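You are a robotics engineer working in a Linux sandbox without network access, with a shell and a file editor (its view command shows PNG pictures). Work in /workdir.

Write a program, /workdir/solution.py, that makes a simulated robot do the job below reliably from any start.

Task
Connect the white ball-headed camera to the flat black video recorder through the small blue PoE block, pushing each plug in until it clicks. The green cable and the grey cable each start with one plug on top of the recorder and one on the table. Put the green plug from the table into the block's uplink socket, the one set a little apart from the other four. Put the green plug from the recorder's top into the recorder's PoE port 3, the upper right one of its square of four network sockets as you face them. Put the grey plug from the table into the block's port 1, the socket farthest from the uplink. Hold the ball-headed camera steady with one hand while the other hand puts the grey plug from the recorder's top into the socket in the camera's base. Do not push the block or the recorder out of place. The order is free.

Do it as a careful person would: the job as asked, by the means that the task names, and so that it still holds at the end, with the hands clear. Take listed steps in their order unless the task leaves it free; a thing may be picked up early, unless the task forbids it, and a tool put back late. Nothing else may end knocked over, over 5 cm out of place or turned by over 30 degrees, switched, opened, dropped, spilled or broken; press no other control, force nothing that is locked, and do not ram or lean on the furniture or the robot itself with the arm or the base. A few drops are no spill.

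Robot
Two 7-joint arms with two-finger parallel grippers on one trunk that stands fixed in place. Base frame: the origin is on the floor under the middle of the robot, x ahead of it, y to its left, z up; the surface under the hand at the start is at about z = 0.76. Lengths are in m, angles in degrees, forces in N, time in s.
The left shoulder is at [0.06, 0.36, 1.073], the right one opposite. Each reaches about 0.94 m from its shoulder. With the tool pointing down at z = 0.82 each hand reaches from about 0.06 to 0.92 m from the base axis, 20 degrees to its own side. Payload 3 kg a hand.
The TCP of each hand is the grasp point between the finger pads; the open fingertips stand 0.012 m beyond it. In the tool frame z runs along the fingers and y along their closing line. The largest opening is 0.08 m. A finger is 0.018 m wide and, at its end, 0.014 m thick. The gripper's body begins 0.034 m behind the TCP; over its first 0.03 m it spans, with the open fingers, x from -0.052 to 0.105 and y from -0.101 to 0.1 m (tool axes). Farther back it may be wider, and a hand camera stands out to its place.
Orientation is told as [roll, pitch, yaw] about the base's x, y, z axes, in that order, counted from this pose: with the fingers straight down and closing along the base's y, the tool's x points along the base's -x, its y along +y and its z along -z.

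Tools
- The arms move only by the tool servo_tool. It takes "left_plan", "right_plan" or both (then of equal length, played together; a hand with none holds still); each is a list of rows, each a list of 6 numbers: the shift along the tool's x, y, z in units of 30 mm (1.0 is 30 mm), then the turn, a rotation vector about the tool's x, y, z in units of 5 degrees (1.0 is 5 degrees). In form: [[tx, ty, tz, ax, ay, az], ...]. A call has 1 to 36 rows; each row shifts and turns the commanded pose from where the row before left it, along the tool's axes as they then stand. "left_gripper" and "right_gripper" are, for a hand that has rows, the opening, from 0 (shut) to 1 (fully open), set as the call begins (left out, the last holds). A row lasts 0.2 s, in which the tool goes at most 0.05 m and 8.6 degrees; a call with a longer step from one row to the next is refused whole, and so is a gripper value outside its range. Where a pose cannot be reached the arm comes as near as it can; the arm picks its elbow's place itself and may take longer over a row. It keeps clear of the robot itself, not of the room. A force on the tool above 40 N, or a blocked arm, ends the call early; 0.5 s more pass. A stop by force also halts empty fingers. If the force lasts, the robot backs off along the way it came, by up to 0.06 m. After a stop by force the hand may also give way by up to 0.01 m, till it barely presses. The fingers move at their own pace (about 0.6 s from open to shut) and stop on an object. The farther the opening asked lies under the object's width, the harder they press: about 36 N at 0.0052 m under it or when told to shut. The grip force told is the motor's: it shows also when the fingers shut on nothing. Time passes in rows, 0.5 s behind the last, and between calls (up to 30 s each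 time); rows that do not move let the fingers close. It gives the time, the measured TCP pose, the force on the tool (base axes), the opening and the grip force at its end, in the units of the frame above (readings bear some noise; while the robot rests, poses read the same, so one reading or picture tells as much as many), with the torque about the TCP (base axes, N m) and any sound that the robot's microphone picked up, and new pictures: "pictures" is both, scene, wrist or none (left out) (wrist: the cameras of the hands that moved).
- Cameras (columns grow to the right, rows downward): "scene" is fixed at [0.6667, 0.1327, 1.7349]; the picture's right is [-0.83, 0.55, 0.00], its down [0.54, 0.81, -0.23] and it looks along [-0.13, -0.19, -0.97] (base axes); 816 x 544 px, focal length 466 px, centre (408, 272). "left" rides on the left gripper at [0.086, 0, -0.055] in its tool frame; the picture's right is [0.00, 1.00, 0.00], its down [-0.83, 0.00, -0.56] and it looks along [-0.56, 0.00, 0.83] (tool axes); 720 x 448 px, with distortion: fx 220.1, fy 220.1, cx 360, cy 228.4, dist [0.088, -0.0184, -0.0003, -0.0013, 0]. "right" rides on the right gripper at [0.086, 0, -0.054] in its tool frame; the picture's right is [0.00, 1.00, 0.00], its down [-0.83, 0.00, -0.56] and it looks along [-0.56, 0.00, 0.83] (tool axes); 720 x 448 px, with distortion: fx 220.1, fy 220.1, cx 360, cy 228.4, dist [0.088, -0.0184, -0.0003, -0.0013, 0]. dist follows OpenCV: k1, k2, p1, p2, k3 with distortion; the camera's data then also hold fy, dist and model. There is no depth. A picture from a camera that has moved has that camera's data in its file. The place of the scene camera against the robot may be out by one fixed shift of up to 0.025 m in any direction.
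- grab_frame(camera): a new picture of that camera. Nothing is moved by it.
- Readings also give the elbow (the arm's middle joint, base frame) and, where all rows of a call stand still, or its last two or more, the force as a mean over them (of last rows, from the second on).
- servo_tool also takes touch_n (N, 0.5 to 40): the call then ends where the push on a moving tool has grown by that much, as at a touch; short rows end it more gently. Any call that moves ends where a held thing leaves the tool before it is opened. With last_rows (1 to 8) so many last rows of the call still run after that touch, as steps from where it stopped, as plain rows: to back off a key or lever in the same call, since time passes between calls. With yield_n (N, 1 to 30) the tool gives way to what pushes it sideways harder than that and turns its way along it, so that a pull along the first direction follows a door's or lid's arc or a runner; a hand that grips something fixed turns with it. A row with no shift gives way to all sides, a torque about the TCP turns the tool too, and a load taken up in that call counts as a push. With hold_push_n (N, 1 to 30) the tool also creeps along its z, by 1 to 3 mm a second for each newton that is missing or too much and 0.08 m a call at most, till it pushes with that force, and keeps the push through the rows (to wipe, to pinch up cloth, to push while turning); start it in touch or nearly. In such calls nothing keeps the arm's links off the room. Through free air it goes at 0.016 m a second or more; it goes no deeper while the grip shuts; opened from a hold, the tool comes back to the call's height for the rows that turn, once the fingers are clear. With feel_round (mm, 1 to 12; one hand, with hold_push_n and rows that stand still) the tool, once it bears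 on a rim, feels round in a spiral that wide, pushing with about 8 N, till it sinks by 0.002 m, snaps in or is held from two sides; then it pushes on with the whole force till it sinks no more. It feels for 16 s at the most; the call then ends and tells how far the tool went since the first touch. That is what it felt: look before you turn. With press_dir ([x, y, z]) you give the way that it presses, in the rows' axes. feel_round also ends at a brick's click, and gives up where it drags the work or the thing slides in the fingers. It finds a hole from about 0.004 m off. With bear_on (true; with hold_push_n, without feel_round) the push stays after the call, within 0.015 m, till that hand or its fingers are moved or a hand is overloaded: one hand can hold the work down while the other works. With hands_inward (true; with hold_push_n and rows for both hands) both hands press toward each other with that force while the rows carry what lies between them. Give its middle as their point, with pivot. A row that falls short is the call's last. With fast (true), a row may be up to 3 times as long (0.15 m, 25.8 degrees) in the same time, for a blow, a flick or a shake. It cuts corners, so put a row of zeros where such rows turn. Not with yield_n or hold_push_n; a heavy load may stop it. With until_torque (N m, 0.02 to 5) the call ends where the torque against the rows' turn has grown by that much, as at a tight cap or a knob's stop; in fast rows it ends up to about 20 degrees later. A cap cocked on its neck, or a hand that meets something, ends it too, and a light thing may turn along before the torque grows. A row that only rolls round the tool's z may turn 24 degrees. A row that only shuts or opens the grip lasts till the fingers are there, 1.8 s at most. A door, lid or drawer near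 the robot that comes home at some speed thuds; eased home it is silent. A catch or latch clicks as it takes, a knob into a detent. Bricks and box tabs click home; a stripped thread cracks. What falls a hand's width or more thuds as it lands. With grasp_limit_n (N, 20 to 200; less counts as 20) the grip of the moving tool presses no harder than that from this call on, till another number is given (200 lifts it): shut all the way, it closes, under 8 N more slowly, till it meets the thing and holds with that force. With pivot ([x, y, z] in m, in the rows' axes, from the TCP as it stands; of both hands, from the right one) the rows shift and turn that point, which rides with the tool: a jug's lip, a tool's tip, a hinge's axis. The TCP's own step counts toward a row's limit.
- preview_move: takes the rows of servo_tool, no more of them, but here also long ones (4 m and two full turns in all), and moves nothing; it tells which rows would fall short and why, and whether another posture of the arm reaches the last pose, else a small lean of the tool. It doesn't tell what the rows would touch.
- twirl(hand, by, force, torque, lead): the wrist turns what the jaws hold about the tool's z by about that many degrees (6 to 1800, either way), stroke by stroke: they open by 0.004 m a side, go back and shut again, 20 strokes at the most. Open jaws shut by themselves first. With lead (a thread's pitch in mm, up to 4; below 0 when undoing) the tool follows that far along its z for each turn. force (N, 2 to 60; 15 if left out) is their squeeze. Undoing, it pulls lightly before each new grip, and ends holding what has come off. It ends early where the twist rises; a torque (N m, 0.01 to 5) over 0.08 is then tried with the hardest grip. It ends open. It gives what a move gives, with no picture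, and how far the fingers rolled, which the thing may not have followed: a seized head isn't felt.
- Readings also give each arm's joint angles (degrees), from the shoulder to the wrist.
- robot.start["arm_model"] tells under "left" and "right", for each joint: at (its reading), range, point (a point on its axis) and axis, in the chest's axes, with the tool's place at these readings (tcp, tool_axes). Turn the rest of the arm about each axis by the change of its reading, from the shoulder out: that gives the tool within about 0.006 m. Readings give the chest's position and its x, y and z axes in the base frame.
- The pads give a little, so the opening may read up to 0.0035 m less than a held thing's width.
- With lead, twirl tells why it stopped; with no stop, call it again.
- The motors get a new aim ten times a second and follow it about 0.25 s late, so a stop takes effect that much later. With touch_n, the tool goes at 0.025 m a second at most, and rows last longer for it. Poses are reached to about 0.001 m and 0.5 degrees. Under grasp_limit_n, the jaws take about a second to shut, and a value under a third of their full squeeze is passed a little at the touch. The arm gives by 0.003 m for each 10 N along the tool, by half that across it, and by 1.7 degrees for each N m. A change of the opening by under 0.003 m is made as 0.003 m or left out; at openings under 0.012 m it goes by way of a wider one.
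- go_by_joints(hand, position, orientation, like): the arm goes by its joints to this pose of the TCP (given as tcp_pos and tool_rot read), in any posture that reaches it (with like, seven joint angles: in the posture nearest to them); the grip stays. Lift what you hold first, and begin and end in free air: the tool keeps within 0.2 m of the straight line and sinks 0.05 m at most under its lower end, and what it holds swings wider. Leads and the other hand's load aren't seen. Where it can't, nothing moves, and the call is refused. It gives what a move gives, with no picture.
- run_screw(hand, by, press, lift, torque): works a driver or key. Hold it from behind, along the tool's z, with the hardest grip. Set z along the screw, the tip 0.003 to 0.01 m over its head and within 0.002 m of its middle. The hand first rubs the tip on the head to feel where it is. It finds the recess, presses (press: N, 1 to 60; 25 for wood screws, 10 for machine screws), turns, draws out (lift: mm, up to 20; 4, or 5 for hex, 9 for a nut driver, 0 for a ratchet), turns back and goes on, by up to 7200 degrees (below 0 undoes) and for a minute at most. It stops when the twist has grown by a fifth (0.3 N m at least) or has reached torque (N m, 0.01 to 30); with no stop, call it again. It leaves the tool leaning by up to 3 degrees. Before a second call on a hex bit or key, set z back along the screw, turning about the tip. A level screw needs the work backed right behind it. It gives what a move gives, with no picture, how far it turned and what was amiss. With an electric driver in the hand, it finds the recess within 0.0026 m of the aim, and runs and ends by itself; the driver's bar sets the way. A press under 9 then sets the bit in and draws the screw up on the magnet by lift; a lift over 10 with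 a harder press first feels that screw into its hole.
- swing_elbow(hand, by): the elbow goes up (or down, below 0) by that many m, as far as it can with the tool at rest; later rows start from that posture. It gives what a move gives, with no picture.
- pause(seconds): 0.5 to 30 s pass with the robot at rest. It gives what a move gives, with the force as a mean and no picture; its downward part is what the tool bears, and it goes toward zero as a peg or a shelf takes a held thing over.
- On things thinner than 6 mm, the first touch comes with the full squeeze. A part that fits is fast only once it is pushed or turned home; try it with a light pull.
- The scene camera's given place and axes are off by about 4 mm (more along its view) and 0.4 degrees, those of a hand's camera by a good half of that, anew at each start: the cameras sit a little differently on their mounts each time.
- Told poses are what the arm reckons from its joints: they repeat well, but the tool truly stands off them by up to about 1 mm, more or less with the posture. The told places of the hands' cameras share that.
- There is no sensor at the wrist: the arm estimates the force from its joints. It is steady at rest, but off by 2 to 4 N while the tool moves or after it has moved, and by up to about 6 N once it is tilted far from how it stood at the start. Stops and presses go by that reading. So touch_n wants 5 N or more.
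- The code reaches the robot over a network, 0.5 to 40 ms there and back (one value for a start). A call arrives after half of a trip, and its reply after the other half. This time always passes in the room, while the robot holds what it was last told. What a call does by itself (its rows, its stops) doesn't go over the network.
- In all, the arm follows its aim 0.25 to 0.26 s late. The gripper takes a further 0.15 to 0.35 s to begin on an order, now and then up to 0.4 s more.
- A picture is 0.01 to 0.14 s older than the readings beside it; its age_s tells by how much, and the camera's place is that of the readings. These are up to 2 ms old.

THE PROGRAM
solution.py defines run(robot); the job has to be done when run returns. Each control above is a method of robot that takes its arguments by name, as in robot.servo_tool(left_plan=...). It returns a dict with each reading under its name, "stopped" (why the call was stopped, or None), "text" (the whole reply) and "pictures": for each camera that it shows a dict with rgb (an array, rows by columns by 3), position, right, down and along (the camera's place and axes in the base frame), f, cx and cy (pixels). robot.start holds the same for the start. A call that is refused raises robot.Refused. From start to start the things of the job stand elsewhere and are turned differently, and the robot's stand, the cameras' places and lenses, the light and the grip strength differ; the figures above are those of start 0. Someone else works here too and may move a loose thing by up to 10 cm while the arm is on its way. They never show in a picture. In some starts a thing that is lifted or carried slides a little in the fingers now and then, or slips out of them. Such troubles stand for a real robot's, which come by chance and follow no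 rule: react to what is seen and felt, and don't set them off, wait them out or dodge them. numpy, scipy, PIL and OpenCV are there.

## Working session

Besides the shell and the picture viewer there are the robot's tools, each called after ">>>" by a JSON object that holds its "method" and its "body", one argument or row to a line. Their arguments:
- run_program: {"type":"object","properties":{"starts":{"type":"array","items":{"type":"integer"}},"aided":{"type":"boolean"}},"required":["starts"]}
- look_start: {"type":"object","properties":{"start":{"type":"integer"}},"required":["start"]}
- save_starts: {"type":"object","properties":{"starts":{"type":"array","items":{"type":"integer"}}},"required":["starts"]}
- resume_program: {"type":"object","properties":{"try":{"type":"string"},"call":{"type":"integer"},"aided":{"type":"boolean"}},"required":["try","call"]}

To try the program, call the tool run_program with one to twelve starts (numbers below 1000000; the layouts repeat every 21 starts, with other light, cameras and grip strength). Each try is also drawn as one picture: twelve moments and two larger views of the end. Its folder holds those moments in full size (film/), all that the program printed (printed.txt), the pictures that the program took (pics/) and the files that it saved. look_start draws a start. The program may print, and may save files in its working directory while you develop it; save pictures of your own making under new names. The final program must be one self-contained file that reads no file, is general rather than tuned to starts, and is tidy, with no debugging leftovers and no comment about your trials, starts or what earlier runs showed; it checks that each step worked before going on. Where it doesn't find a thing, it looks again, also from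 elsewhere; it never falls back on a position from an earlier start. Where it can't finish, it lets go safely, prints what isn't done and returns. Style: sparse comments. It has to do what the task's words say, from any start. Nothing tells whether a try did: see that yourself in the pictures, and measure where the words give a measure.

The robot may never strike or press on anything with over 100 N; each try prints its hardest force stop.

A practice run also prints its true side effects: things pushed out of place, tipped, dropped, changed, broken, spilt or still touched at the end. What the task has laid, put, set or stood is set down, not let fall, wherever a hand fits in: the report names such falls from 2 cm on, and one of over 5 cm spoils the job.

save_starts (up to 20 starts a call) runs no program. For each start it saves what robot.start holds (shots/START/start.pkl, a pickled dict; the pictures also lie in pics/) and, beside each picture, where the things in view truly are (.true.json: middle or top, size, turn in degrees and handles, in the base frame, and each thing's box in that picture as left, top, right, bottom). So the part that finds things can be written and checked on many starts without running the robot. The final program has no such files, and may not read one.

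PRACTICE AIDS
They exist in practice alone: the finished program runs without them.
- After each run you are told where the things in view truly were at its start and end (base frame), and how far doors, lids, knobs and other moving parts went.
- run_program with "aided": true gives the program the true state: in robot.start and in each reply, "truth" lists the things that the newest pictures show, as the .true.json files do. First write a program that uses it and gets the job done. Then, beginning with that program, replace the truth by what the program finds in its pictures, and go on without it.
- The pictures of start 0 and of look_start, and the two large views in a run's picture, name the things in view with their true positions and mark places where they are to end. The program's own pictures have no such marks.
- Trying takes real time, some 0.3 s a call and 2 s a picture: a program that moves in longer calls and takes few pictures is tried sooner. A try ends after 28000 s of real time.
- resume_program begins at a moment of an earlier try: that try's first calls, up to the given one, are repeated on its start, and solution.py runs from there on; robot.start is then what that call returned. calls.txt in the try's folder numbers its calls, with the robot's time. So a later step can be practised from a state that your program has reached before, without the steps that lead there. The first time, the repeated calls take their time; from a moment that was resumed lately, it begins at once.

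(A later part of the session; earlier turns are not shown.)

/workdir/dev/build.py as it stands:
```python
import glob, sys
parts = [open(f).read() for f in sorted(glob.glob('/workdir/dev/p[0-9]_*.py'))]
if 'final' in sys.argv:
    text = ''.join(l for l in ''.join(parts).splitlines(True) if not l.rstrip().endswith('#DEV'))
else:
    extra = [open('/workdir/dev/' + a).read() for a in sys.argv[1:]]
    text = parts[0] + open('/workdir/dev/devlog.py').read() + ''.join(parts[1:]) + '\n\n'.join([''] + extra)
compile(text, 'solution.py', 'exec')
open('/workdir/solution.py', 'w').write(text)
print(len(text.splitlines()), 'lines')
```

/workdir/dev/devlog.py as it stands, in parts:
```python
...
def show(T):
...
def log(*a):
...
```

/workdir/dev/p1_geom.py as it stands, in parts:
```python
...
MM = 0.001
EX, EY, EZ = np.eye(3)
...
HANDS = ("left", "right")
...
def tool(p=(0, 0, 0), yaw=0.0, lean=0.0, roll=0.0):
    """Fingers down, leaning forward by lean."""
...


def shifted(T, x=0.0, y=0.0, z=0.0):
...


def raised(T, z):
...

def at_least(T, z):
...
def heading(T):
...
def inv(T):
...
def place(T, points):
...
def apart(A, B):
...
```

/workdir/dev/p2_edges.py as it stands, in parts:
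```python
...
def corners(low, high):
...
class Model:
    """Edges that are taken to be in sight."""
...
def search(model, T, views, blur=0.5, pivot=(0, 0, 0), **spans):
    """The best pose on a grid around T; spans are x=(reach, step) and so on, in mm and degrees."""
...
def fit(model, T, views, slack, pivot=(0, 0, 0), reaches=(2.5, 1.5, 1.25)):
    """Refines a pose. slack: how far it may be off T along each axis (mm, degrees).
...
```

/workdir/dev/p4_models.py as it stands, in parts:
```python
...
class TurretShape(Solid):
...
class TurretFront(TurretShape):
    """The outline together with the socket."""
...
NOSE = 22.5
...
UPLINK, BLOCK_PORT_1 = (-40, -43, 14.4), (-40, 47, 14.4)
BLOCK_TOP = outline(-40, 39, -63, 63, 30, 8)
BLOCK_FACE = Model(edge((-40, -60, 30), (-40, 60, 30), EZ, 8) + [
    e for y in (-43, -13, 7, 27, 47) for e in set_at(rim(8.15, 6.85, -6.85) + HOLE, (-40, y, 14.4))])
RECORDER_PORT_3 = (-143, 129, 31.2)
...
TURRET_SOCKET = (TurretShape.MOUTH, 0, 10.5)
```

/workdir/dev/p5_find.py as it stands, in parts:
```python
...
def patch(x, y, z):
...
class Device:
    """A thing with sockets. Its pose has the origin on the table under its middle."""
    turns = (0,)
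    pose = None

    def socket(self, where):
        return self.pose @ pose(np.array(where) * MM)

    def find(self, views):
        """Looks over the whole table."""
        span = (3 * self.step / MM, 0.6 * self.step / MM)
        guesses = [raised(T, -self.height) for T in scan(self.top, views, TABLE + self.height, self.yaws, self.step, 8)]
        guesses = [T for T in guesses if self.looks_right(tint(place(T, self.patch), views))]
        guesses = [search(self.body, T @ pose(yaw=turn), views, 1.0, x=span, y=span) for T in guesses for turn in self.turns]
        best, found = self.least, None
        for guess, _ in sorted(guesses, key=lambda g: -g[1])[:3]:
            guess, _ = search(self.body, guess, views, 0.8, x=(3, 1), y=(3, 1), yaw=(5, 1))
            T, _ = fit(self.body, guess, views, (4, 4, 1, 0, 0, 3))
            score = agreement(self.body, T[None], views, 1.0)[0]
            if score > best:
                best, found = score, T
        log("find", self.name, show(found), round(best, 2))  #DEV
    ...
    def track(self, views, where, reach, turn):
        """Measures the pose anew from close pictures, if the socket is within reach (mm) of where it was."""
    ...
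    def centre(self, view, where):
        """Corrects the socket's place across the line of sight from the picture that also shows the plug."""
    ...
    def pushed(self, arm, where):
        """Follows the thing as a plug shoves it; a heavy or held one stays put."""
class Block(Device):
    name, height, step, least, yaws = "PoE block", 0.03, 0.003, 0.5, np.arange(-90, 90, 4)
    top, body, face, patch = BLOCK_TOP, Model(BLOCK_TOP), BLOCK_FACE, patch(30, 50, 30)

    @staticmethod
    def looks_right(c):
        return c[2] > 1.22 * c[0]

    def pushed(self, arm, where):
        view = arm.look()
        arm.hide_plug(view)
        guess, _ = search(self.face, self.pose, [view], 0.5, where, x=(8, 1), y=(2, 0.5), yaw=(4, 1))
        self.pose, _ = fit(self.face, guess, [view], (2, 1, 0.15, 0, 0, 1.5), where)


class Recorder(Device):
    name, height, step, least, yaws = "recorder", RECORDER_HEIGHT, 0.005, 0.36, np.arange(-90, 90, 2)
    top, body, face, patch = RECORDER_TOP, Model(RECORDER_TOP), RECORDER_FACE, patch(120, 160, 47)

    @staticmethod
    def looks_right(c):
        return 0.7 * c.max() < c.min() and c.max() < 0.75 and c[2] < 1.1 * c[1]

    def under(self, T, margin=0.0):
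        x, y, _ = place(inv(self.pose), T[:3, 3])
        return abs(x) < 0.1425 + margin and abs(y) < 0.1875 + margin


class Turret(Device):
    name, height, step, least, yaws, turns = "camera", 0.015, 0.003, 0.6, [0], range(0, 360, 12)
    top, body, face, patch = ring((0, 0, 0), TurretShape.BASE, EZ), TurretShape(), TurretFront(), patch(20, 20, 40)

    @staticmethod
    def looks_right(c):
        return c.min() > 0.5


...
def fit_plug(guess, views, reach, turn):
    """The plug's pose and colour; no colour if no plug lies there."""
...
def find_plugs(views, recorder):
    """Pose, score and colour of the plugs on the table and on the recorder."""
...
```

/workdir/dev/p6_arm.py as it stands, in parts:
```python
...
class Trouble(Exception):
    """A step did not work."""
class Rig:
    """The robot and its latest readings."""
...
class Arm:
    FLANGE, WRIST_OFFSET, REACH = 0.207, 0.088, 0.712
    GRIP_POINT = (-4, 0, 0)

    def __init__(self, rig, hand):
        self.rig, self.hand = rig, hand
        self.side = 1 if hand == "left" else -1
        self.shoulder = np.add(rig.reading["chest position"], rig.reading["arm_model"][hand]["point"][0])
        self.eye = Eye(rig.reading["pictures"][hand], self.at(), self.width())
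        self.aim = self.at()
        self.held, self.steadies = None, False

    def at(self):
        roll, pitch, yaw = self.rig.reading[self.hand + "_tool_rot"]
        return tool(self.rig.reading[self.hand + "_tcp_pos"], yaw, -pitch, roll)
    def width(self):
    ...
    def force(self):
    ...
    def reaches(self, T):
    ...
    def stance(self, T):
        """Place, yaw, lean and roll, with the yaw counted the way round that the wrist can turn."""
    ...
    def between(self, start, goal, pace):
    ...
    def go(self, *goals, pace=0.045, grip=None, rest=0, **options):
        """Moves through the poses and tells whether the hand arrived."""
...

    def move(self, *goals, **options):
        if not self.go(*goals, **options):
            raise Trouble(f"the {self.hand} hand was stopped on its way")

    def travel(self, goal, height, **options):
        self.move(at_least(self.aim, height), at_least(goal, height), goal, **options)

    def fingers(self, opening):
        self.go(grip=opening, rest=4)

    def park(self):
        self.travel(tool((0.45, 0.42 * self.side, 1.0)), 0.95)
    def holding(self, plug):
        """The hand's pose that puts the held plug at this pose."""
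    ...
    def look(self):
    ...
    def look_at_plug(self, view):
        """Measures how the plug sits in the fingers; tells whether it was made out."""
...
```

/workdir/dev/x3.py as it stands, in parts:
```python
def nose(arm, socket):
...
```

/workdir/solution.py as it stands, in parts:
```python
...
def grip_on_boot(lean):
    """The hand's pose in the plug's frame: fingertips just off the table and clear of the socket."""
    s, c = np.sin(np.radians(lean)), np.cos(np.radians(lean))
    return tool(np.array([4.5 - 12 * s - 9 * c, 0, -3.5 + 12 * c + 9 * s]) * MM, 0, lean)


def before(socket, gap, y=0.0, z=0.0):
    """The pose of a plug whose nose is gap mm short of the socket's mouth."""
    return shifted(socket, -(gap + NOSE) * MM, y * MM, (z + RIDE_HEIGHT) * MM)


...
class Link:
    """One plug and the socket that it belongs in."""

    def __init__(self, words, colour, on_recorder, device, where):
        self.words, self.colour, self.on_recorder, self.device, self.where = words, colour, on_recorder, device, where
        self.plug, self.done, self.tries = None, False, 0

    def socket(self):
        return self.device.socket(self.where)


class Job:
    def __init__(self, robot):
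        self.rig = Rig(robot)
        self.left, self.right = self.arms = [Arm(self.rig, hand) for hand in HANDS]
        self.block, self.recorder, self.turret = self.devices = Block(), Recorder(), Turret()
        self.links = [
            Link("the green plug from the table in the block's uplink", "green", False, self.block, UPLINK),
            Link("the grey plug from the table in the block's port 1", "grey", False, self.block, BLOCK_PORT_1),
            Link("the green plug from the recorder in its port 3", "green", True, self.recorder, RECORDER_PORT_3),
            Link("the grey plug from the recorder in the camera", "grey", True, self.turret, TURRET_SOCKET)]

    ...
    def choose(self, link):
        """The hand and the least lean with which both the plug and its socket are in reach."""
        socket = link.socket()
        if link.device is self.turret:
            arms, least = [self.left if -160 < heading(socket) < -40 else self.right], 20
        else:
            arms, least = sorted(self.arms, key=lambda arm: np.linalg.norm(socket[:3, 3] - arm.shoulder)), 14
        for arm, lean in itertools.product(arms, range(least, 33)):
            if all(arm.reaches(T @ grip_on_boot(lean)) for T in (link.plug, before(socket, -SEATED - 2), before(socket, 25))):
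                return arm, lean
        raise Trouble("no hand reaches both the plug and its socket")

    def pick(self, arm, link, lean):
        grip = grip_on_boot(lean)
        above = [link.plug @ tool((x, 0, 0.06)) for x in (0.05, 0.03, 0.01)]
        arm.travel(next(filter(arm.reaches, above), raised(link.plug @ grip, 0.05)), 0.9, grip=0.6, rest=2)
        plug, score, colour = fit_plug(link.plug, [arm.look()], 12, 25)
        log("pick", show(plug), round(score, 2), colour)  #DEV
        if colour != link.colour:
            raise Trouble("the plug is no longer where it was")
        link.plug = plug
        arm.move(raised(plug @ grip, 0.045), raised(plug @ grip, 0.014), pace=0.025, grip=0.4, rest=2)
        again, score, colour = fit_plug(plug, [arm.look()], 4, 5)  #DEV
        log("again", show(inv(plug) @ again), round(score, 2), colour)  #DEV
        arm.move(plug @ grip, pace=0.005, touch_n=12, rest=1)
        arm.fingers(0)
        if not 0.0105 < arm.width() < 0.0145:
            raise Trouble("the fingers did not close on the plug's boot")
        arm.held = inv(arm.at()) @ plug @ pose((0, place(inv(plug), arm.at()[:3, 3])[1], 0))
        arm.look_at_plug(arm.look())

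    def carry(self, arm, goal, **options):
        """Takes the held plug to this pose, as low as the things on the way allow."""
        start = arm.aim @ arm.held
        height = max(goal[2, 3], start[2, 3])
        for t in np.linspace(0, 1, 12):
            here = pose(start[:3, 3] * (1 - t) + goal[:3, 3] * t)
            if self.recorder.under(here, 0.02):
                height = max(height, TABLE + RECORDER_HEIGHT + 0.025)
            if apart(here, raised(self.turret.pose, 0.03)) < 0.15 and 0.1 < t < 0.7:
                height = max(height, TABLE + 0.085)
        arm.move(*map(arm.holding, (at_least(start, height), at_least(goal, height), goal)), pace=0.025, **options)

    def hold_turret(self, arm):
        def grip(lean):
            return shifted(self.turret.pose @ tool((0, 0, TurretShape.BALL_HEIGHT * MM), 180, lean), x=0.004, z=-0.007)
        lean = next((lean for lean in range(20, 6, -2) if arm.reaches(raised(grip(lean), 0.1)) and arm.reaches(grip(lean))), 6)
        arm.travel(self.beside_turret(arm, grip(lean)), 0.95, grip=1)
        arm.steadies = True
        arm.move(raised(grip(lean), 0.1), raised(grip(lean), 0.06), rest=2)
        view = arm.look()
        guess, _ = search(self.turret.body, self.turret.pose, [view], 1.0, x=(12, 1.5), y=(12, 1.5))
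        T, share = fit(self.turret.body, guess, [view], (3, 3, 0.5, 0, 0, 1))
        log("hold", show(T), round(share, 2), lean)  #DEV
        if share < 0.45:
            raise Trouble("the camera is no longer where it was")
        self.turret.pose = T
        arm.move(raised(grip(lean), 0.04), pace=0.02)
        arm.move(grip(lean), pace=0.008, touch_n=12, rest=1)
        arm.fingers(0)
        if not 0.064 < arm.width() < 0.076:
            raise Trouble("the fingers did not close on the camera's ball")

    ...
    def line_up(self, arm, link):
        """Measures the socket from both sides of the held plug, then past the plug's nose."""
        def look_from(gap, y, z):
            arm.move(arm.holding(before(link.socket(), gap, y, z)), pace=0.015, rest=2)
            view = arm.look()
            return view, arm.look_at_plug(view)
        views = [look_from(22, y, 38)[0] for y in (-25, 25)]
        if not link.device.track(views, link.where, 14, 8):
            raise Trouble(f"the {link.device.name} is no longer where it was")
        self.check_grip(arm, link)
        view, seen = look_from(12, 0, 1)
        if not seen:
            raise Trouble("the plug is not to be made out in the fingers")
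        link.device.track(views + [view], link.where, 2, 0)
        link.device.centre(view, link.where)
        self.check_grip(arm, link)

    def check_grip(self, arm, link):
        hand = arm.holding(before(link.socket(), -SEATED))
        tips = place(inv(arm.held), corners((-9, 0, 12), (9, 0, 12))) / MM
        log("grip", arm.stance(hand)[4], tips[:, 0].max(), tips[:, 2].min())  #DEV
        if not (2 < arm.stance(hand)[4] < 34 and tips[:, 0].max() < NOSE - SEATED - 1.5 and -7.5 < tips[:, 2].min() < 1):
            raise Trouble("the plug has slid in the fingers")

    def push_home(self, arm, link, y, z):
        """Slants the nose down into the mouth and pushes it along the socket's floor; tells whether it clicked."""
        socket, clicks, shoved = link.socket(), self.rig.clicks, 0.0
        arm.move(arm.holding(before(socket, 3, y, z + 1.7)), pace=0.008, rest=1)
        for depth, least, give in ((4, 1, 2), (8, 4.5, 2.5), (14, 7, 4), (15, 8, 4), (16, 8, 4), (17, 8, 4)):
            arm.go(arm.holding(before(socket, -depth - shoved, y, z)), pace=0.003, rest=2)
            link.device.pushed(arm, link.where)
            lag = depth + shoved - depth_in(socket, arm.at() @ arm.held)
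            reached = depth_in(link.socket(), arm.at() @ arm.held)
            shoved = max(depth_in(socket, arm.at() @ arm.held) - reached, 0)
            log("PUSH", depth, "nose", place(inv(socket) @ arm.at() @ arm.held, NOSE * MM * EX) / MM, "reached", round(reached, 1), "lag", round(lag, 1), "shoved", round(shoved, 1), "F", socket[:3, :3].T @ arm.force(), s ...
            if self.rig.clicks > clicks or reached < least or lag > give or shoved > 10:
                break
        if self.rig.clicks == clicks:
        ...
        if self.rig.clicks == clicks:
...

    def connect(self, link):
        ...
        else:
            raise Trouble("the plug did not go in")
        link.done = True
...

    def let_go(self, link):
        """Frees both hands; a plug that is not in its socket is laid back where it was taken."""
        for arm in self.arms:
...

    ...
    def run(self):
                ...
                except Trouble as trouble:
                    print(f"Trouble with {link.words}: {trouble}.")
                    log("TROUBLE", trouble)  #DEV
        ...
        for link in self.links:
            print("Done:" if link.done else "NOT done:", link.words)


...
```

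View /workdir/runs/015_start4/film.png

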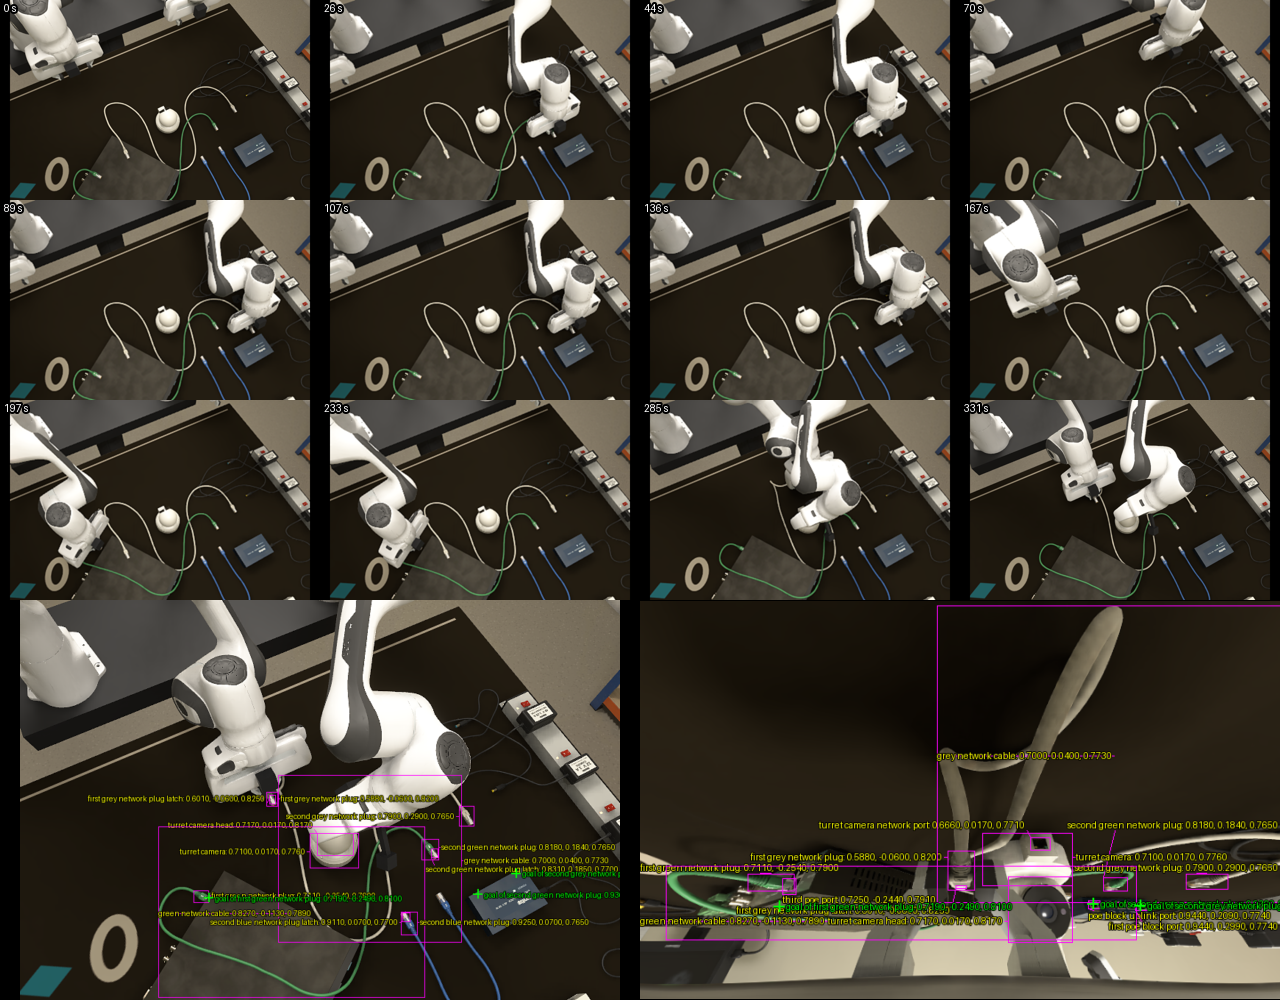

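```bash
cd /workdir; python3 - <<'EOF'
f='/workdir/dev/p5_find.py'; s=open(f).read()
s=s.replace('''    """A thing with sockets. Its pose has the origin on the table under its middle."""
    turns = (0,)
    pose = None

    def socket(self, where):
        return self.pose @ pose(np.array(where) * MM)
''','''    """A thing with sockets. Its pose has the origin on the table under its middle."""
    turns = (0,)
    press = 0.0
    pose = None

    def socket(self, where):
        return self.pose @ pose(np.array(where) * MM)

    def overlap(self, points, margin=15):
        """How far the points must rise to pass over the thing."""
        x, y, z = np.abs(place(inv(self.pose), points)).T / MM
        return max((((x < a + margin) & (y < b + margin)) * (h + margin - z)).max() for a, b, h in self.bulk) * MM
''')
s=s.replace('''    top, body, face, patch = BLOCK_TOP, Model(BLOCK_TOP), BLOCK_FACE, patch(30, 50, 30)
''','''    top, body, face, patch = BLOCK_TOP, Model(BLOCK_TOP), BLOCK_FACE, patch(30, 50, 30)
    bulk = [(40, 63, 30)]
    press = 0.7
''')
s=s.replace('''RECORDER_FACE, patch(120, 160, 47)
''','''RECORDER_FACE, patch(120, 160, 47)
    bulk = [(143, 188, 47)]
''')
s=s.replace('''    def under(self, T, margin=0.0):
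        x, y, _ = place(inv(self.pose), T[:3, 3])
        return abs(x) < 0.1425 + margin and abs(y) < 0.1875 + margin
''','''    def under(self, T):
        x, y, _ = place(inv(self.pose), T[:3, 3])
        return abs(x) < 0.1425 and abs(y) < 0.1875
''')
s=s.replace('''TurretFront(), patch(20, 20, 40)
''','''TurretFront(), patch(20, 20, 40)
    bulk = [(38, 34, 90), (62, 48, 23)]
''')
open(f,'w').write(s)

f='/workdir/dev/p6_arm.py'; s=open(f).read()
s=s.replace('''    GRIP_POINT = (-4, 0, 0)
''','''    GRIP_POINT = (-4, 0, 0)
    UNDERSIDE = np.array([(x, y, -34) for x in (-52, -10, 35) for y in range(-100, 101, 25)]
                         + [(x, y, -38) for x in (70, 105) for y in (-22, 22)]
                         + [(x, y, 12) for x in (-25, 9) for y in (-30, 0, 30)]) * MM
''')
s=s.replace('''    def move(self, *goals, **options):
        if not self.go(*goals, **options):
            raise Trouble(f"the {self.hand} hand was stopped on its way")
''','''    def move(self, *goals, **options):
        """Moves through free air; where the hand comes to rest corrects the reckoning of its aim."""
        if not self.go(*goals, **options):
            raise Trouble(f"the {self.hand} hand was stopped on its way")
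        if options.get("rest") and "touch_n" not in options and np.linalg.norm(self.force()) < 6:
            miss = inv(self.aim) @ self.at()
            turn = Rotation.from_matrix(miss[:3, :3]).as_rotvec()
            miss[:3, 3] *= 1.0 if np.linalg.norm(miss[:3, 3]) > 0.0015 else 0.3
            miss[:3, :3] = Rotation.from_rotvec(turn * (1.0 if np.linalg.norm(turn) > 0.02 else 0.2)).as_matrix()
            self.aim = self.aim @ miss
''')
open(f,'w').write(s)
EOF
cat > dev/p7_task.py <<'EOF'
# ---------------------------------------------------------------- the job

SEATED = 13.0
RIDE_HEIGHT = -1.2
TRIES = 5
SURVEYS = ((0.62, 0.21, 1.0), (0.70, 0.15, 0.98), (0.55, 0.32, 1.0), (0.72, 0.33, 0.95))
OFFSETS = ((0, 0), (0, 0.4), (0.6, 0.2), (-0.6, 0.2), (0, -0.6))


def grip_on_boot(lean):
    """The hand's pose in the plug's frame: fingertips just off the table and clear of the socket."""
    s, c = np.sin(np.radians(lean)), np.cos(np.radians(lean))
    return tool(np.array([4.5 - 12 * s - 9 * c, 0, -3.5 + 12 * c + 9 * s]) * MM, 0, lean)


def before(socket, gap, y=0.0, z=0.0):
    """The pose of a plug whose nose is gap mm short of the socket's mouth."""
    return shifted(socket, -(gap + NOSE) * MM, y * MM, (z + RIDE_HEIGHT) * MM)


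def depth_in(socket, plug):
    return place(inv(socket) @ plug, NOSE * MM * EX)[0] / MM


class Link:
    """One plug and the socket that it belongs in."""

    def __init__(self, words, colour, on_recorder, device, where):
        self.words, self.colour, self.on_recorder, self.device, self.where = words, colour, on_recorder, device, where
        self.plug, self.done = None, False

    def socket(self):
        return self.device.socket(self.where)


class Job:
    def __init__(self, robot):
        self.rig = Rig(robot)
        self.left, self.right = self.arms = [Arm(self.rig, hand) for hand in HANDS]
        self.block, self.recorder, self.turret = self.devices = Block(), Recorder(), Turret()
        self.links = [
            Link("the green plug from the table in the block's uplink", "green", False, self.block, UPLINK),
            Link("the grey plug from the table in the block's port 1", "grey", False, self.block, BLOCK_PORT_1),
            Link("the green plug from the recorder in its port 3", "green", True, self.recorder, RECORDER_PORT_3),
            Link("the grey plug from the recorder in the camera", "grey", True, self.turret, TURRET_SOCKET)]
        self.doubted = []

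    def other(self, arm):
        return self.left if arm is self.right else self.right

    def survey(self, link):
        """Looks from above, from further places if need be, till the plug and its socket are found."""
        for x, y, z in SURVEYS:
            for arm in self.arms:
                arm.travel(tool((x, y * arm.side, z), 0, -8), 0.95, grip=1, rest=2)
            views = [arm.look() for arm in self.arms]
            found = [device for device in self.devices if device.find(views)]
            if all(device.pose is not None for device in self.devices):
                if link in self.match(find_plugs(views, self.recorder)) and link.device in found:
                    return
        raise Trouble("the plug or its socket was not found")

    def merit(self, link, T, score):
        if not any(arm.reaches(T @ grip_on_boot(30)) or arm.reaches(T @ grip_on_boot(10)) for arm in self.arms):
            return 0.0
        score -= 0.12 * sum(apart(T, doubt) < 0.02 for doubt in self.doubted)
        return score * (self.recorder.under(T) == link.on_recorder) if link.plug is None else score - 0.3 * apart(T, link.plug)

    def match(self, plugs):
        """Shares the plugs out among the open links, by colour and by where each was last seen."""
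        offers = [(self.merit(link, T, score), link, T) for link in self.links for T, score, colour in plugs
                  if colour == link.colour and not link.done]
        taken = {link: link.plug for link in self.links if link.done}
        for merit, link, T in sorted(offers, key=lambda offer: -offer[0]):
            if merit > 0.45 and link not in taken and all(apart(T, U) > 0.025 for U in taken.values()):
                link.plug = taken[link] = T
        return taken

    def rise(self, T):
        """How far a hand must rise from this pose to be clear of the things."""
        return max(device.overlap(place(T, Arm.UNDERSIDE)) for device in self.devices)

    def choose(self, link):
        """The hand and the least lean with which both the plug and its socket are in reach."""
        socket = link.socket()
        if link.device is self.turret:
            arms, least = [self.left if -160 < heading(socket) < -40 else self.right], 20
        else:
            arms, least = sorted(self.arms, key=lambda arm: np.linalg.norm(socket[:3, 3] - arm.shoulder)), 14
        for arm, lean in itertools.product(arms, range(least, 33)):
            if all(arm.reaches(T @ grip_on_boot(lean)) for T in (link.plug, before(socket, -SEATED - 2), before(socket, 25))):
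                return arm, lean
        raise Trouble("no hand reaches both the plug and its socket")

    def pick(self, arm, link, lean):
        grip = grip_on_boot(lean)
        above = [link.plug @ tool((x, 0, 0.06)) for x in (0.05, 0.03, 0.01)]
        above = next(filter(arm.reaches, above), raised(link.plug @ grip, 0.05))
        arm.travel(raised(above, self.rise(above)), 0.9, grip=0.6, rest=2)
        plug, score, colour = fit_plug(link.plug, [arm.look()], 12, 25)
        log("pick", show(plug), round(score, 2), colour)  #DEV
        if colour != link.colour:
            self.doubted.append(link.plug)
            raise Trouble("the plug is not where it seemed to be")
        link.plug = plug
        over = raised(plug @ grip, 0.045)
        arm.move(raised(over, self.rise(over)), raised(plug @ grip, 0.014), pace=0.025, grip=0.4, rest=2)
        arm.move(plug @ grip, pace=0.005, touch_n=12, rest=1)
        arm.fingers(0)
        if not 0.0105 < arm.width() < 0.0145:
            raise Trouble("the fingers did not close on the plug's boot")
        arm.held = inv(arm.at()) @ plug @ pose((0, place(inv(plug), arm.at()[:3, 3])[1], 0))
        arm.look_at_plug(arm.look())

    def carry(self, arm, plug):
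        """Takes the held plug to this pose, as low as the things on the way allow."""
        goal = arm.holding(plug)
        height = max(T[2, 3] + self.rise(T) for T in [arm.aim] + arm.between(arm.aim, goal, 0.02))
        arm.move(at_least(arm.aim, height), at_least(goal, height), goal, pace=0.025, rest=1)

    def hold_turret(self, arm):
        """Takes the ball from the side away from the socket, the wrist tilted out of the other arm's way."""
        def grip(lean):
            ways = [self.turret.pose @ tool((0, 0, TurretShape.BALL_HEIGHT * MM), 180, lean, roll) for roll in (15, -15)]
            return shifted(min(ways, key=lambda T: T[:3, 2] @ (arm.shoulder - T[:3, 3])), x=0.004, z=-0.007)
        lean = next((lean for lean in range(20, 6, -2) if arm.reaches(shifted(grip(lean), z=-0.09))), 6)
        arm.travel(self.beside_turret(arm, grip(lean)), 0.95, grip=1)
        arm.steadies = True
        arm.move(shifted(grip(lean), z=-0.09), shifted(grip(lean), z=-0.065), rest=2)
        view = arm.look()
        guess, _ = search(self.turret.body, self.turret.pose, [view], 1.0, x=(12, 1.5), y=(12, 1.5))
        T, share = fit(self.turret.body, guess, [view], (3, 3, 0.5, 0, 0, 1))
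        log("hold", show(T), round(share, 2), lean)  #DEV
        if share < 0.45:
            raise Trouble("the camera is no longer where it was")
        self.turret.pose = T
        arm.move(shifted(grip(lean), z=-0.04), pace=0.02)
        arm.move(grip(lean), pace=0.008, touch_n=12, rest=1)
        arm.fingers(0)
        if not 0.064 < arm.width() < 0.076:
            raise Trouble("the fingers did not close on the camera's ball")

    def beside_turret(self, arm, T):
        return pose(0.22 * arm.side * EY + 0.03 * self.turret.pose[:3, 0]) @ at_least(T, 0.93)

    def line_up(self, arm, link):
        """Measures the socket from both sides of the held plug, then past the plug's nose."""
        def look_from(gap, y, z):
            arm.move(arm.holding(before(link.socket(), gap, y, z)), pace=0.015, rest=2)
            view = arm.look()
            return view, arm.look_at_plug(view)
        views, seen = zip(*(look_from(22, y, 38) for y in (-25, 25)))
        if not link.device.track(views, link.where, 14, 8):
            raise Trouble(f"the {link.device.name} is no longer where it was")
        self.check_grip(arm, link)
        view, seen_close = look_from(12, 0, 1)
        if not (seen_close or any(seen)):
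            raise Trouble("the plug is not to be made out in the fingers")
        link.device.track(views + (view,), link.where, 2, 0)
        link.device.centre(view, link.where)
        self.check_grip(arm, link)

    def check_grip(self, arm, link):
        hand = arm.holding(before(link.socket(), -SEATED))
        tips = place(inv(arm.held), corners((-9, 0, 12), (9, 0, 12))) / MM
        log("grip", round(arm.stance(hand)[4], 1), round(tips[:, 0].max(), 1), round(tips[:, 2].min(), 1))  #DEV
        clear = tips[:, 0].max() < NOSE - SEATED - 1.5 and -7.5 < tips[:, 2].min() < 1
        if not (clear and 2 < arm.stance(hand)[4] < 34 and arm.reaches(shifted(hand, x=0.008))):
            raise Trouble("the plug has slid in the fingers")

    def push_home(self, arm, link, y, z):
        """Slants the nose down into the mouth and pushes it along the socket's floor; tells whether it clicked.

        A light thing is also pressed to the table a little, so that it does not slide ahead of the plug."""
        socket, clicks, shoved = link.socket(), self.rig.clicks, 0.0
        arm.move(arm.holding(before(socket, 3, y, z + 1.7)), pace=0.008, rest=1)
        for depth, least, give in ((4, 1, 2), (8, 4.5, 2.5), (14, 7, 4), (15, 8, 4), (16, 8, 4), (17, 8, 4)):
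            ride = z - link.device.press * (depth > 8)
            arm.go(arm.holding(before(socket, -depth - shoved, y, ride)), pace=0.003, rest=2)
            link.device.pushed(arm, link.where)
            lag = depth + shoved - depth_in(socket, arm.at() @ arm.held)
            reached = depth_in(link.socket(), arm.at() @ arm.held)
            shoved = max(depth_in(socket, arm.at() @ arm.held) - reached, 0)
            log("PUSH", depth, "nose", place(inv(socket) @ arm.at() @ arm.held, NOSE * MM * EX) / MM, "reached", round(reached, 1), "lag", round(lag, 1), "shoved", round(shoved, 1), "F", socket[:3, :3].T @ arm.force(), self.rig.clicks - clicks)  #DEV
            if self.rig.clicks > clicks or reached < least or lag > give or shoved > 10:
                break
        if self.rig.clicks == clicks:
            arm.go(shifted(arm.at() @ arm.held, -0.002) @ inv(arm.held), pace=0.003, rest=2)
        if self.rig.clicks == clicks:
            arm.move(arm.holding(before(socket, 12, y, z)), pace=0.005, touch_n=12)
        return self.rig.clicks > clicks

    def connect(self, link):
        self.survey(link)
        arm, lean = self.choose(link)
        log("connect", link.words, arm.hand, lean)  #DEV
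        self.other(arm).park()
        self.pick(arm, link, lean)
        self.carry(arm, before(link.socket(), 30, 0, 38))
        if link.device is self.turret:
            self.hold_turret(self.other(arm))
        home = None
        for y, z in OFFSETS:
            self.line_up(arm, link)
            home = link.socket() if home is None else home
            if self.push_home(arm, link, y, z):
                break
        else:
            raise Trouble("the plug did not go in")
        link.done = True
        if apart(home, link.socket()) > 0.005:
            arm.go(arm.holding(before(home, -SEATED)), pace=0.003, touch_n=12)
        link.plug = arm.at() @ arm.held

    def let_go(self, link):
        """Frees both hands; a plug that is not in its socket is laid back where it was taken."""
        for arm in self.arms:
            if arm.steadies:
                arm.fingers(1)
                arm.go(shifted(arm.aim, z=-0.06), pace=0.02)
                arm.go(at_least(arm.aim, 0.93), self.beside_turret(arm, arm.aim))
                arm.steadies = False
        for arm in self.arms:
            if arm.held is not None and not link.done:
                self.lay_back(arm, link)
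            arm.held = None
            if arm.aim[2, 3] < 0.9:
                arm.fingers(0.3)
                arm.go(raised(arm.aim, 0.05), pace=0.02)

    def lay_back(self, arm, link):
        with contextlib.suppress(Trouble):
            self.carry(arm, raised(link.plug, 0.025))
            arm.go(arm.holding(raised(link.plug, 0.002)), pace=0.004, touch_n=6)

    def run(self):
        for link in self.links * TRIES:
            if not link.done:
                try:
                    self.connect(link)
                except Trouble as trouble:
                    print(f"Trouble with {link.words}: {trouble}.")
                    log("TROUBLE", trouble)  #DEV
                with contextlib.suppress(Trouble):
                    self.let_go(link)
        for arm in self.arms * 2:
            with contextlib.suppress(Trouble):
                arm.park()
        for link in self.links:
            if not link.done:
                print("NOT done:", link.words)


def run(robot):
    Job(robot).run()
EOF
python3 dev/build.py; cat dev/summ.py | head -30
```

```text
1028 lines
import json,pickle,numpy as np,cv2
names=["second green network plug","poe block uplink port","second grey network plug","first poe block port","first green network plug","third poe port","first grey network plug","turret camera","turret camera network port"]
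for n in names:
    print(n)
    for s in range(21):
        T={}
        for c in ['scene','left','right']:
            for t in json.load(open(f'shots/{s}/pics/000_{c}.true.json'))['things']: T[t['name']]=t
        t=T.get(n)
        print('  ',s,t and (t['centre'],t['yaw'],t['tilt']),end=';' if s%3!=2 else '\n')
for s in range(21):
    d=pickle.load(open(f'shots/{s}/start.pkl','rb'))
    print(s,d['left_tcp_pos'],d['right_tcp_pos'],d['left_tool_rot'],d['chest position'],d['pictures']['scene']['position'],d['pictures']['scene']['f'],d['pictures']['left']['f'])
for k in range(2):
    ims=[cv2.resize(cv2.imread(f'shots/{s}/pics/000_scene.png'),None,fx=.7,fy=.7,interpolation=cv2.INTER_AREA) for s in range(1+k*9,10+k*9)]
    cv2.imwrite(f'view/m{k}.png',np.vstack([np.hstack(ims[i*3:i*3+3]) for i in range(3)]))
```

```bash
cd /workdir; python3 - <<'EOF'
f='/workdir/dev/p7_task.py'; s=open(f).read()
s=s.replace('''    def lay_back(self, arm, link):
        with''','''    def lay_back(self, arm, link):
        arm.held = inv(grip_on_boot(np.clip(arm.stance(arm.aim)[4], 10, 28)))
        with''')
open(f,'w').write(s)
EOF
python3 dev/build.py
cat > dev/rs.py <<'EOF'
import sys,glob,re
for d in sorted(sum([glob.glob(f'/workdir/runs/{a}*') for a in sys.argv[1:]],[])):
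    s=int(d.split('start')[1]); out=[]; t=0; push=None
    try: L=open(d+'/log.txt').read().splitlines()
    except FileNotFoundError: continue
    for l in L+['end']:
        w=l.split()
        if w[0]=='go': t=w[2]
        if w[0]=='PUSH':
            push=(w[1],w[w.index('shoved')+1],w[-1])
            if w[-1]!='0': out.append(f'ok@{w[1]}'+(f'/sh{push[1]}' if float(push[1])>0 else '')); push=None
        elif push and w[0] in('track','connect','TROUBLE','end','find'):
            out.append(f'miss@{push[0]}'); push=None
        if w[0]=='connect': out.append('| '+{'uplink':'U','1':'P1','3':'P3','camera':'T'}[w[-3]]+' '+w[-2][0]+w[-1])
        if w[0]=='TROUBLE': out.append(f'!!({t}s '+' '.join(w[1:])+')')
        if 'SHORT' in w: out.append(f'short({t})')
    print(d.split('/')[-1],f'L{s%21}',t,' '.join(out))
EOF
```

```text
1029 lines
```

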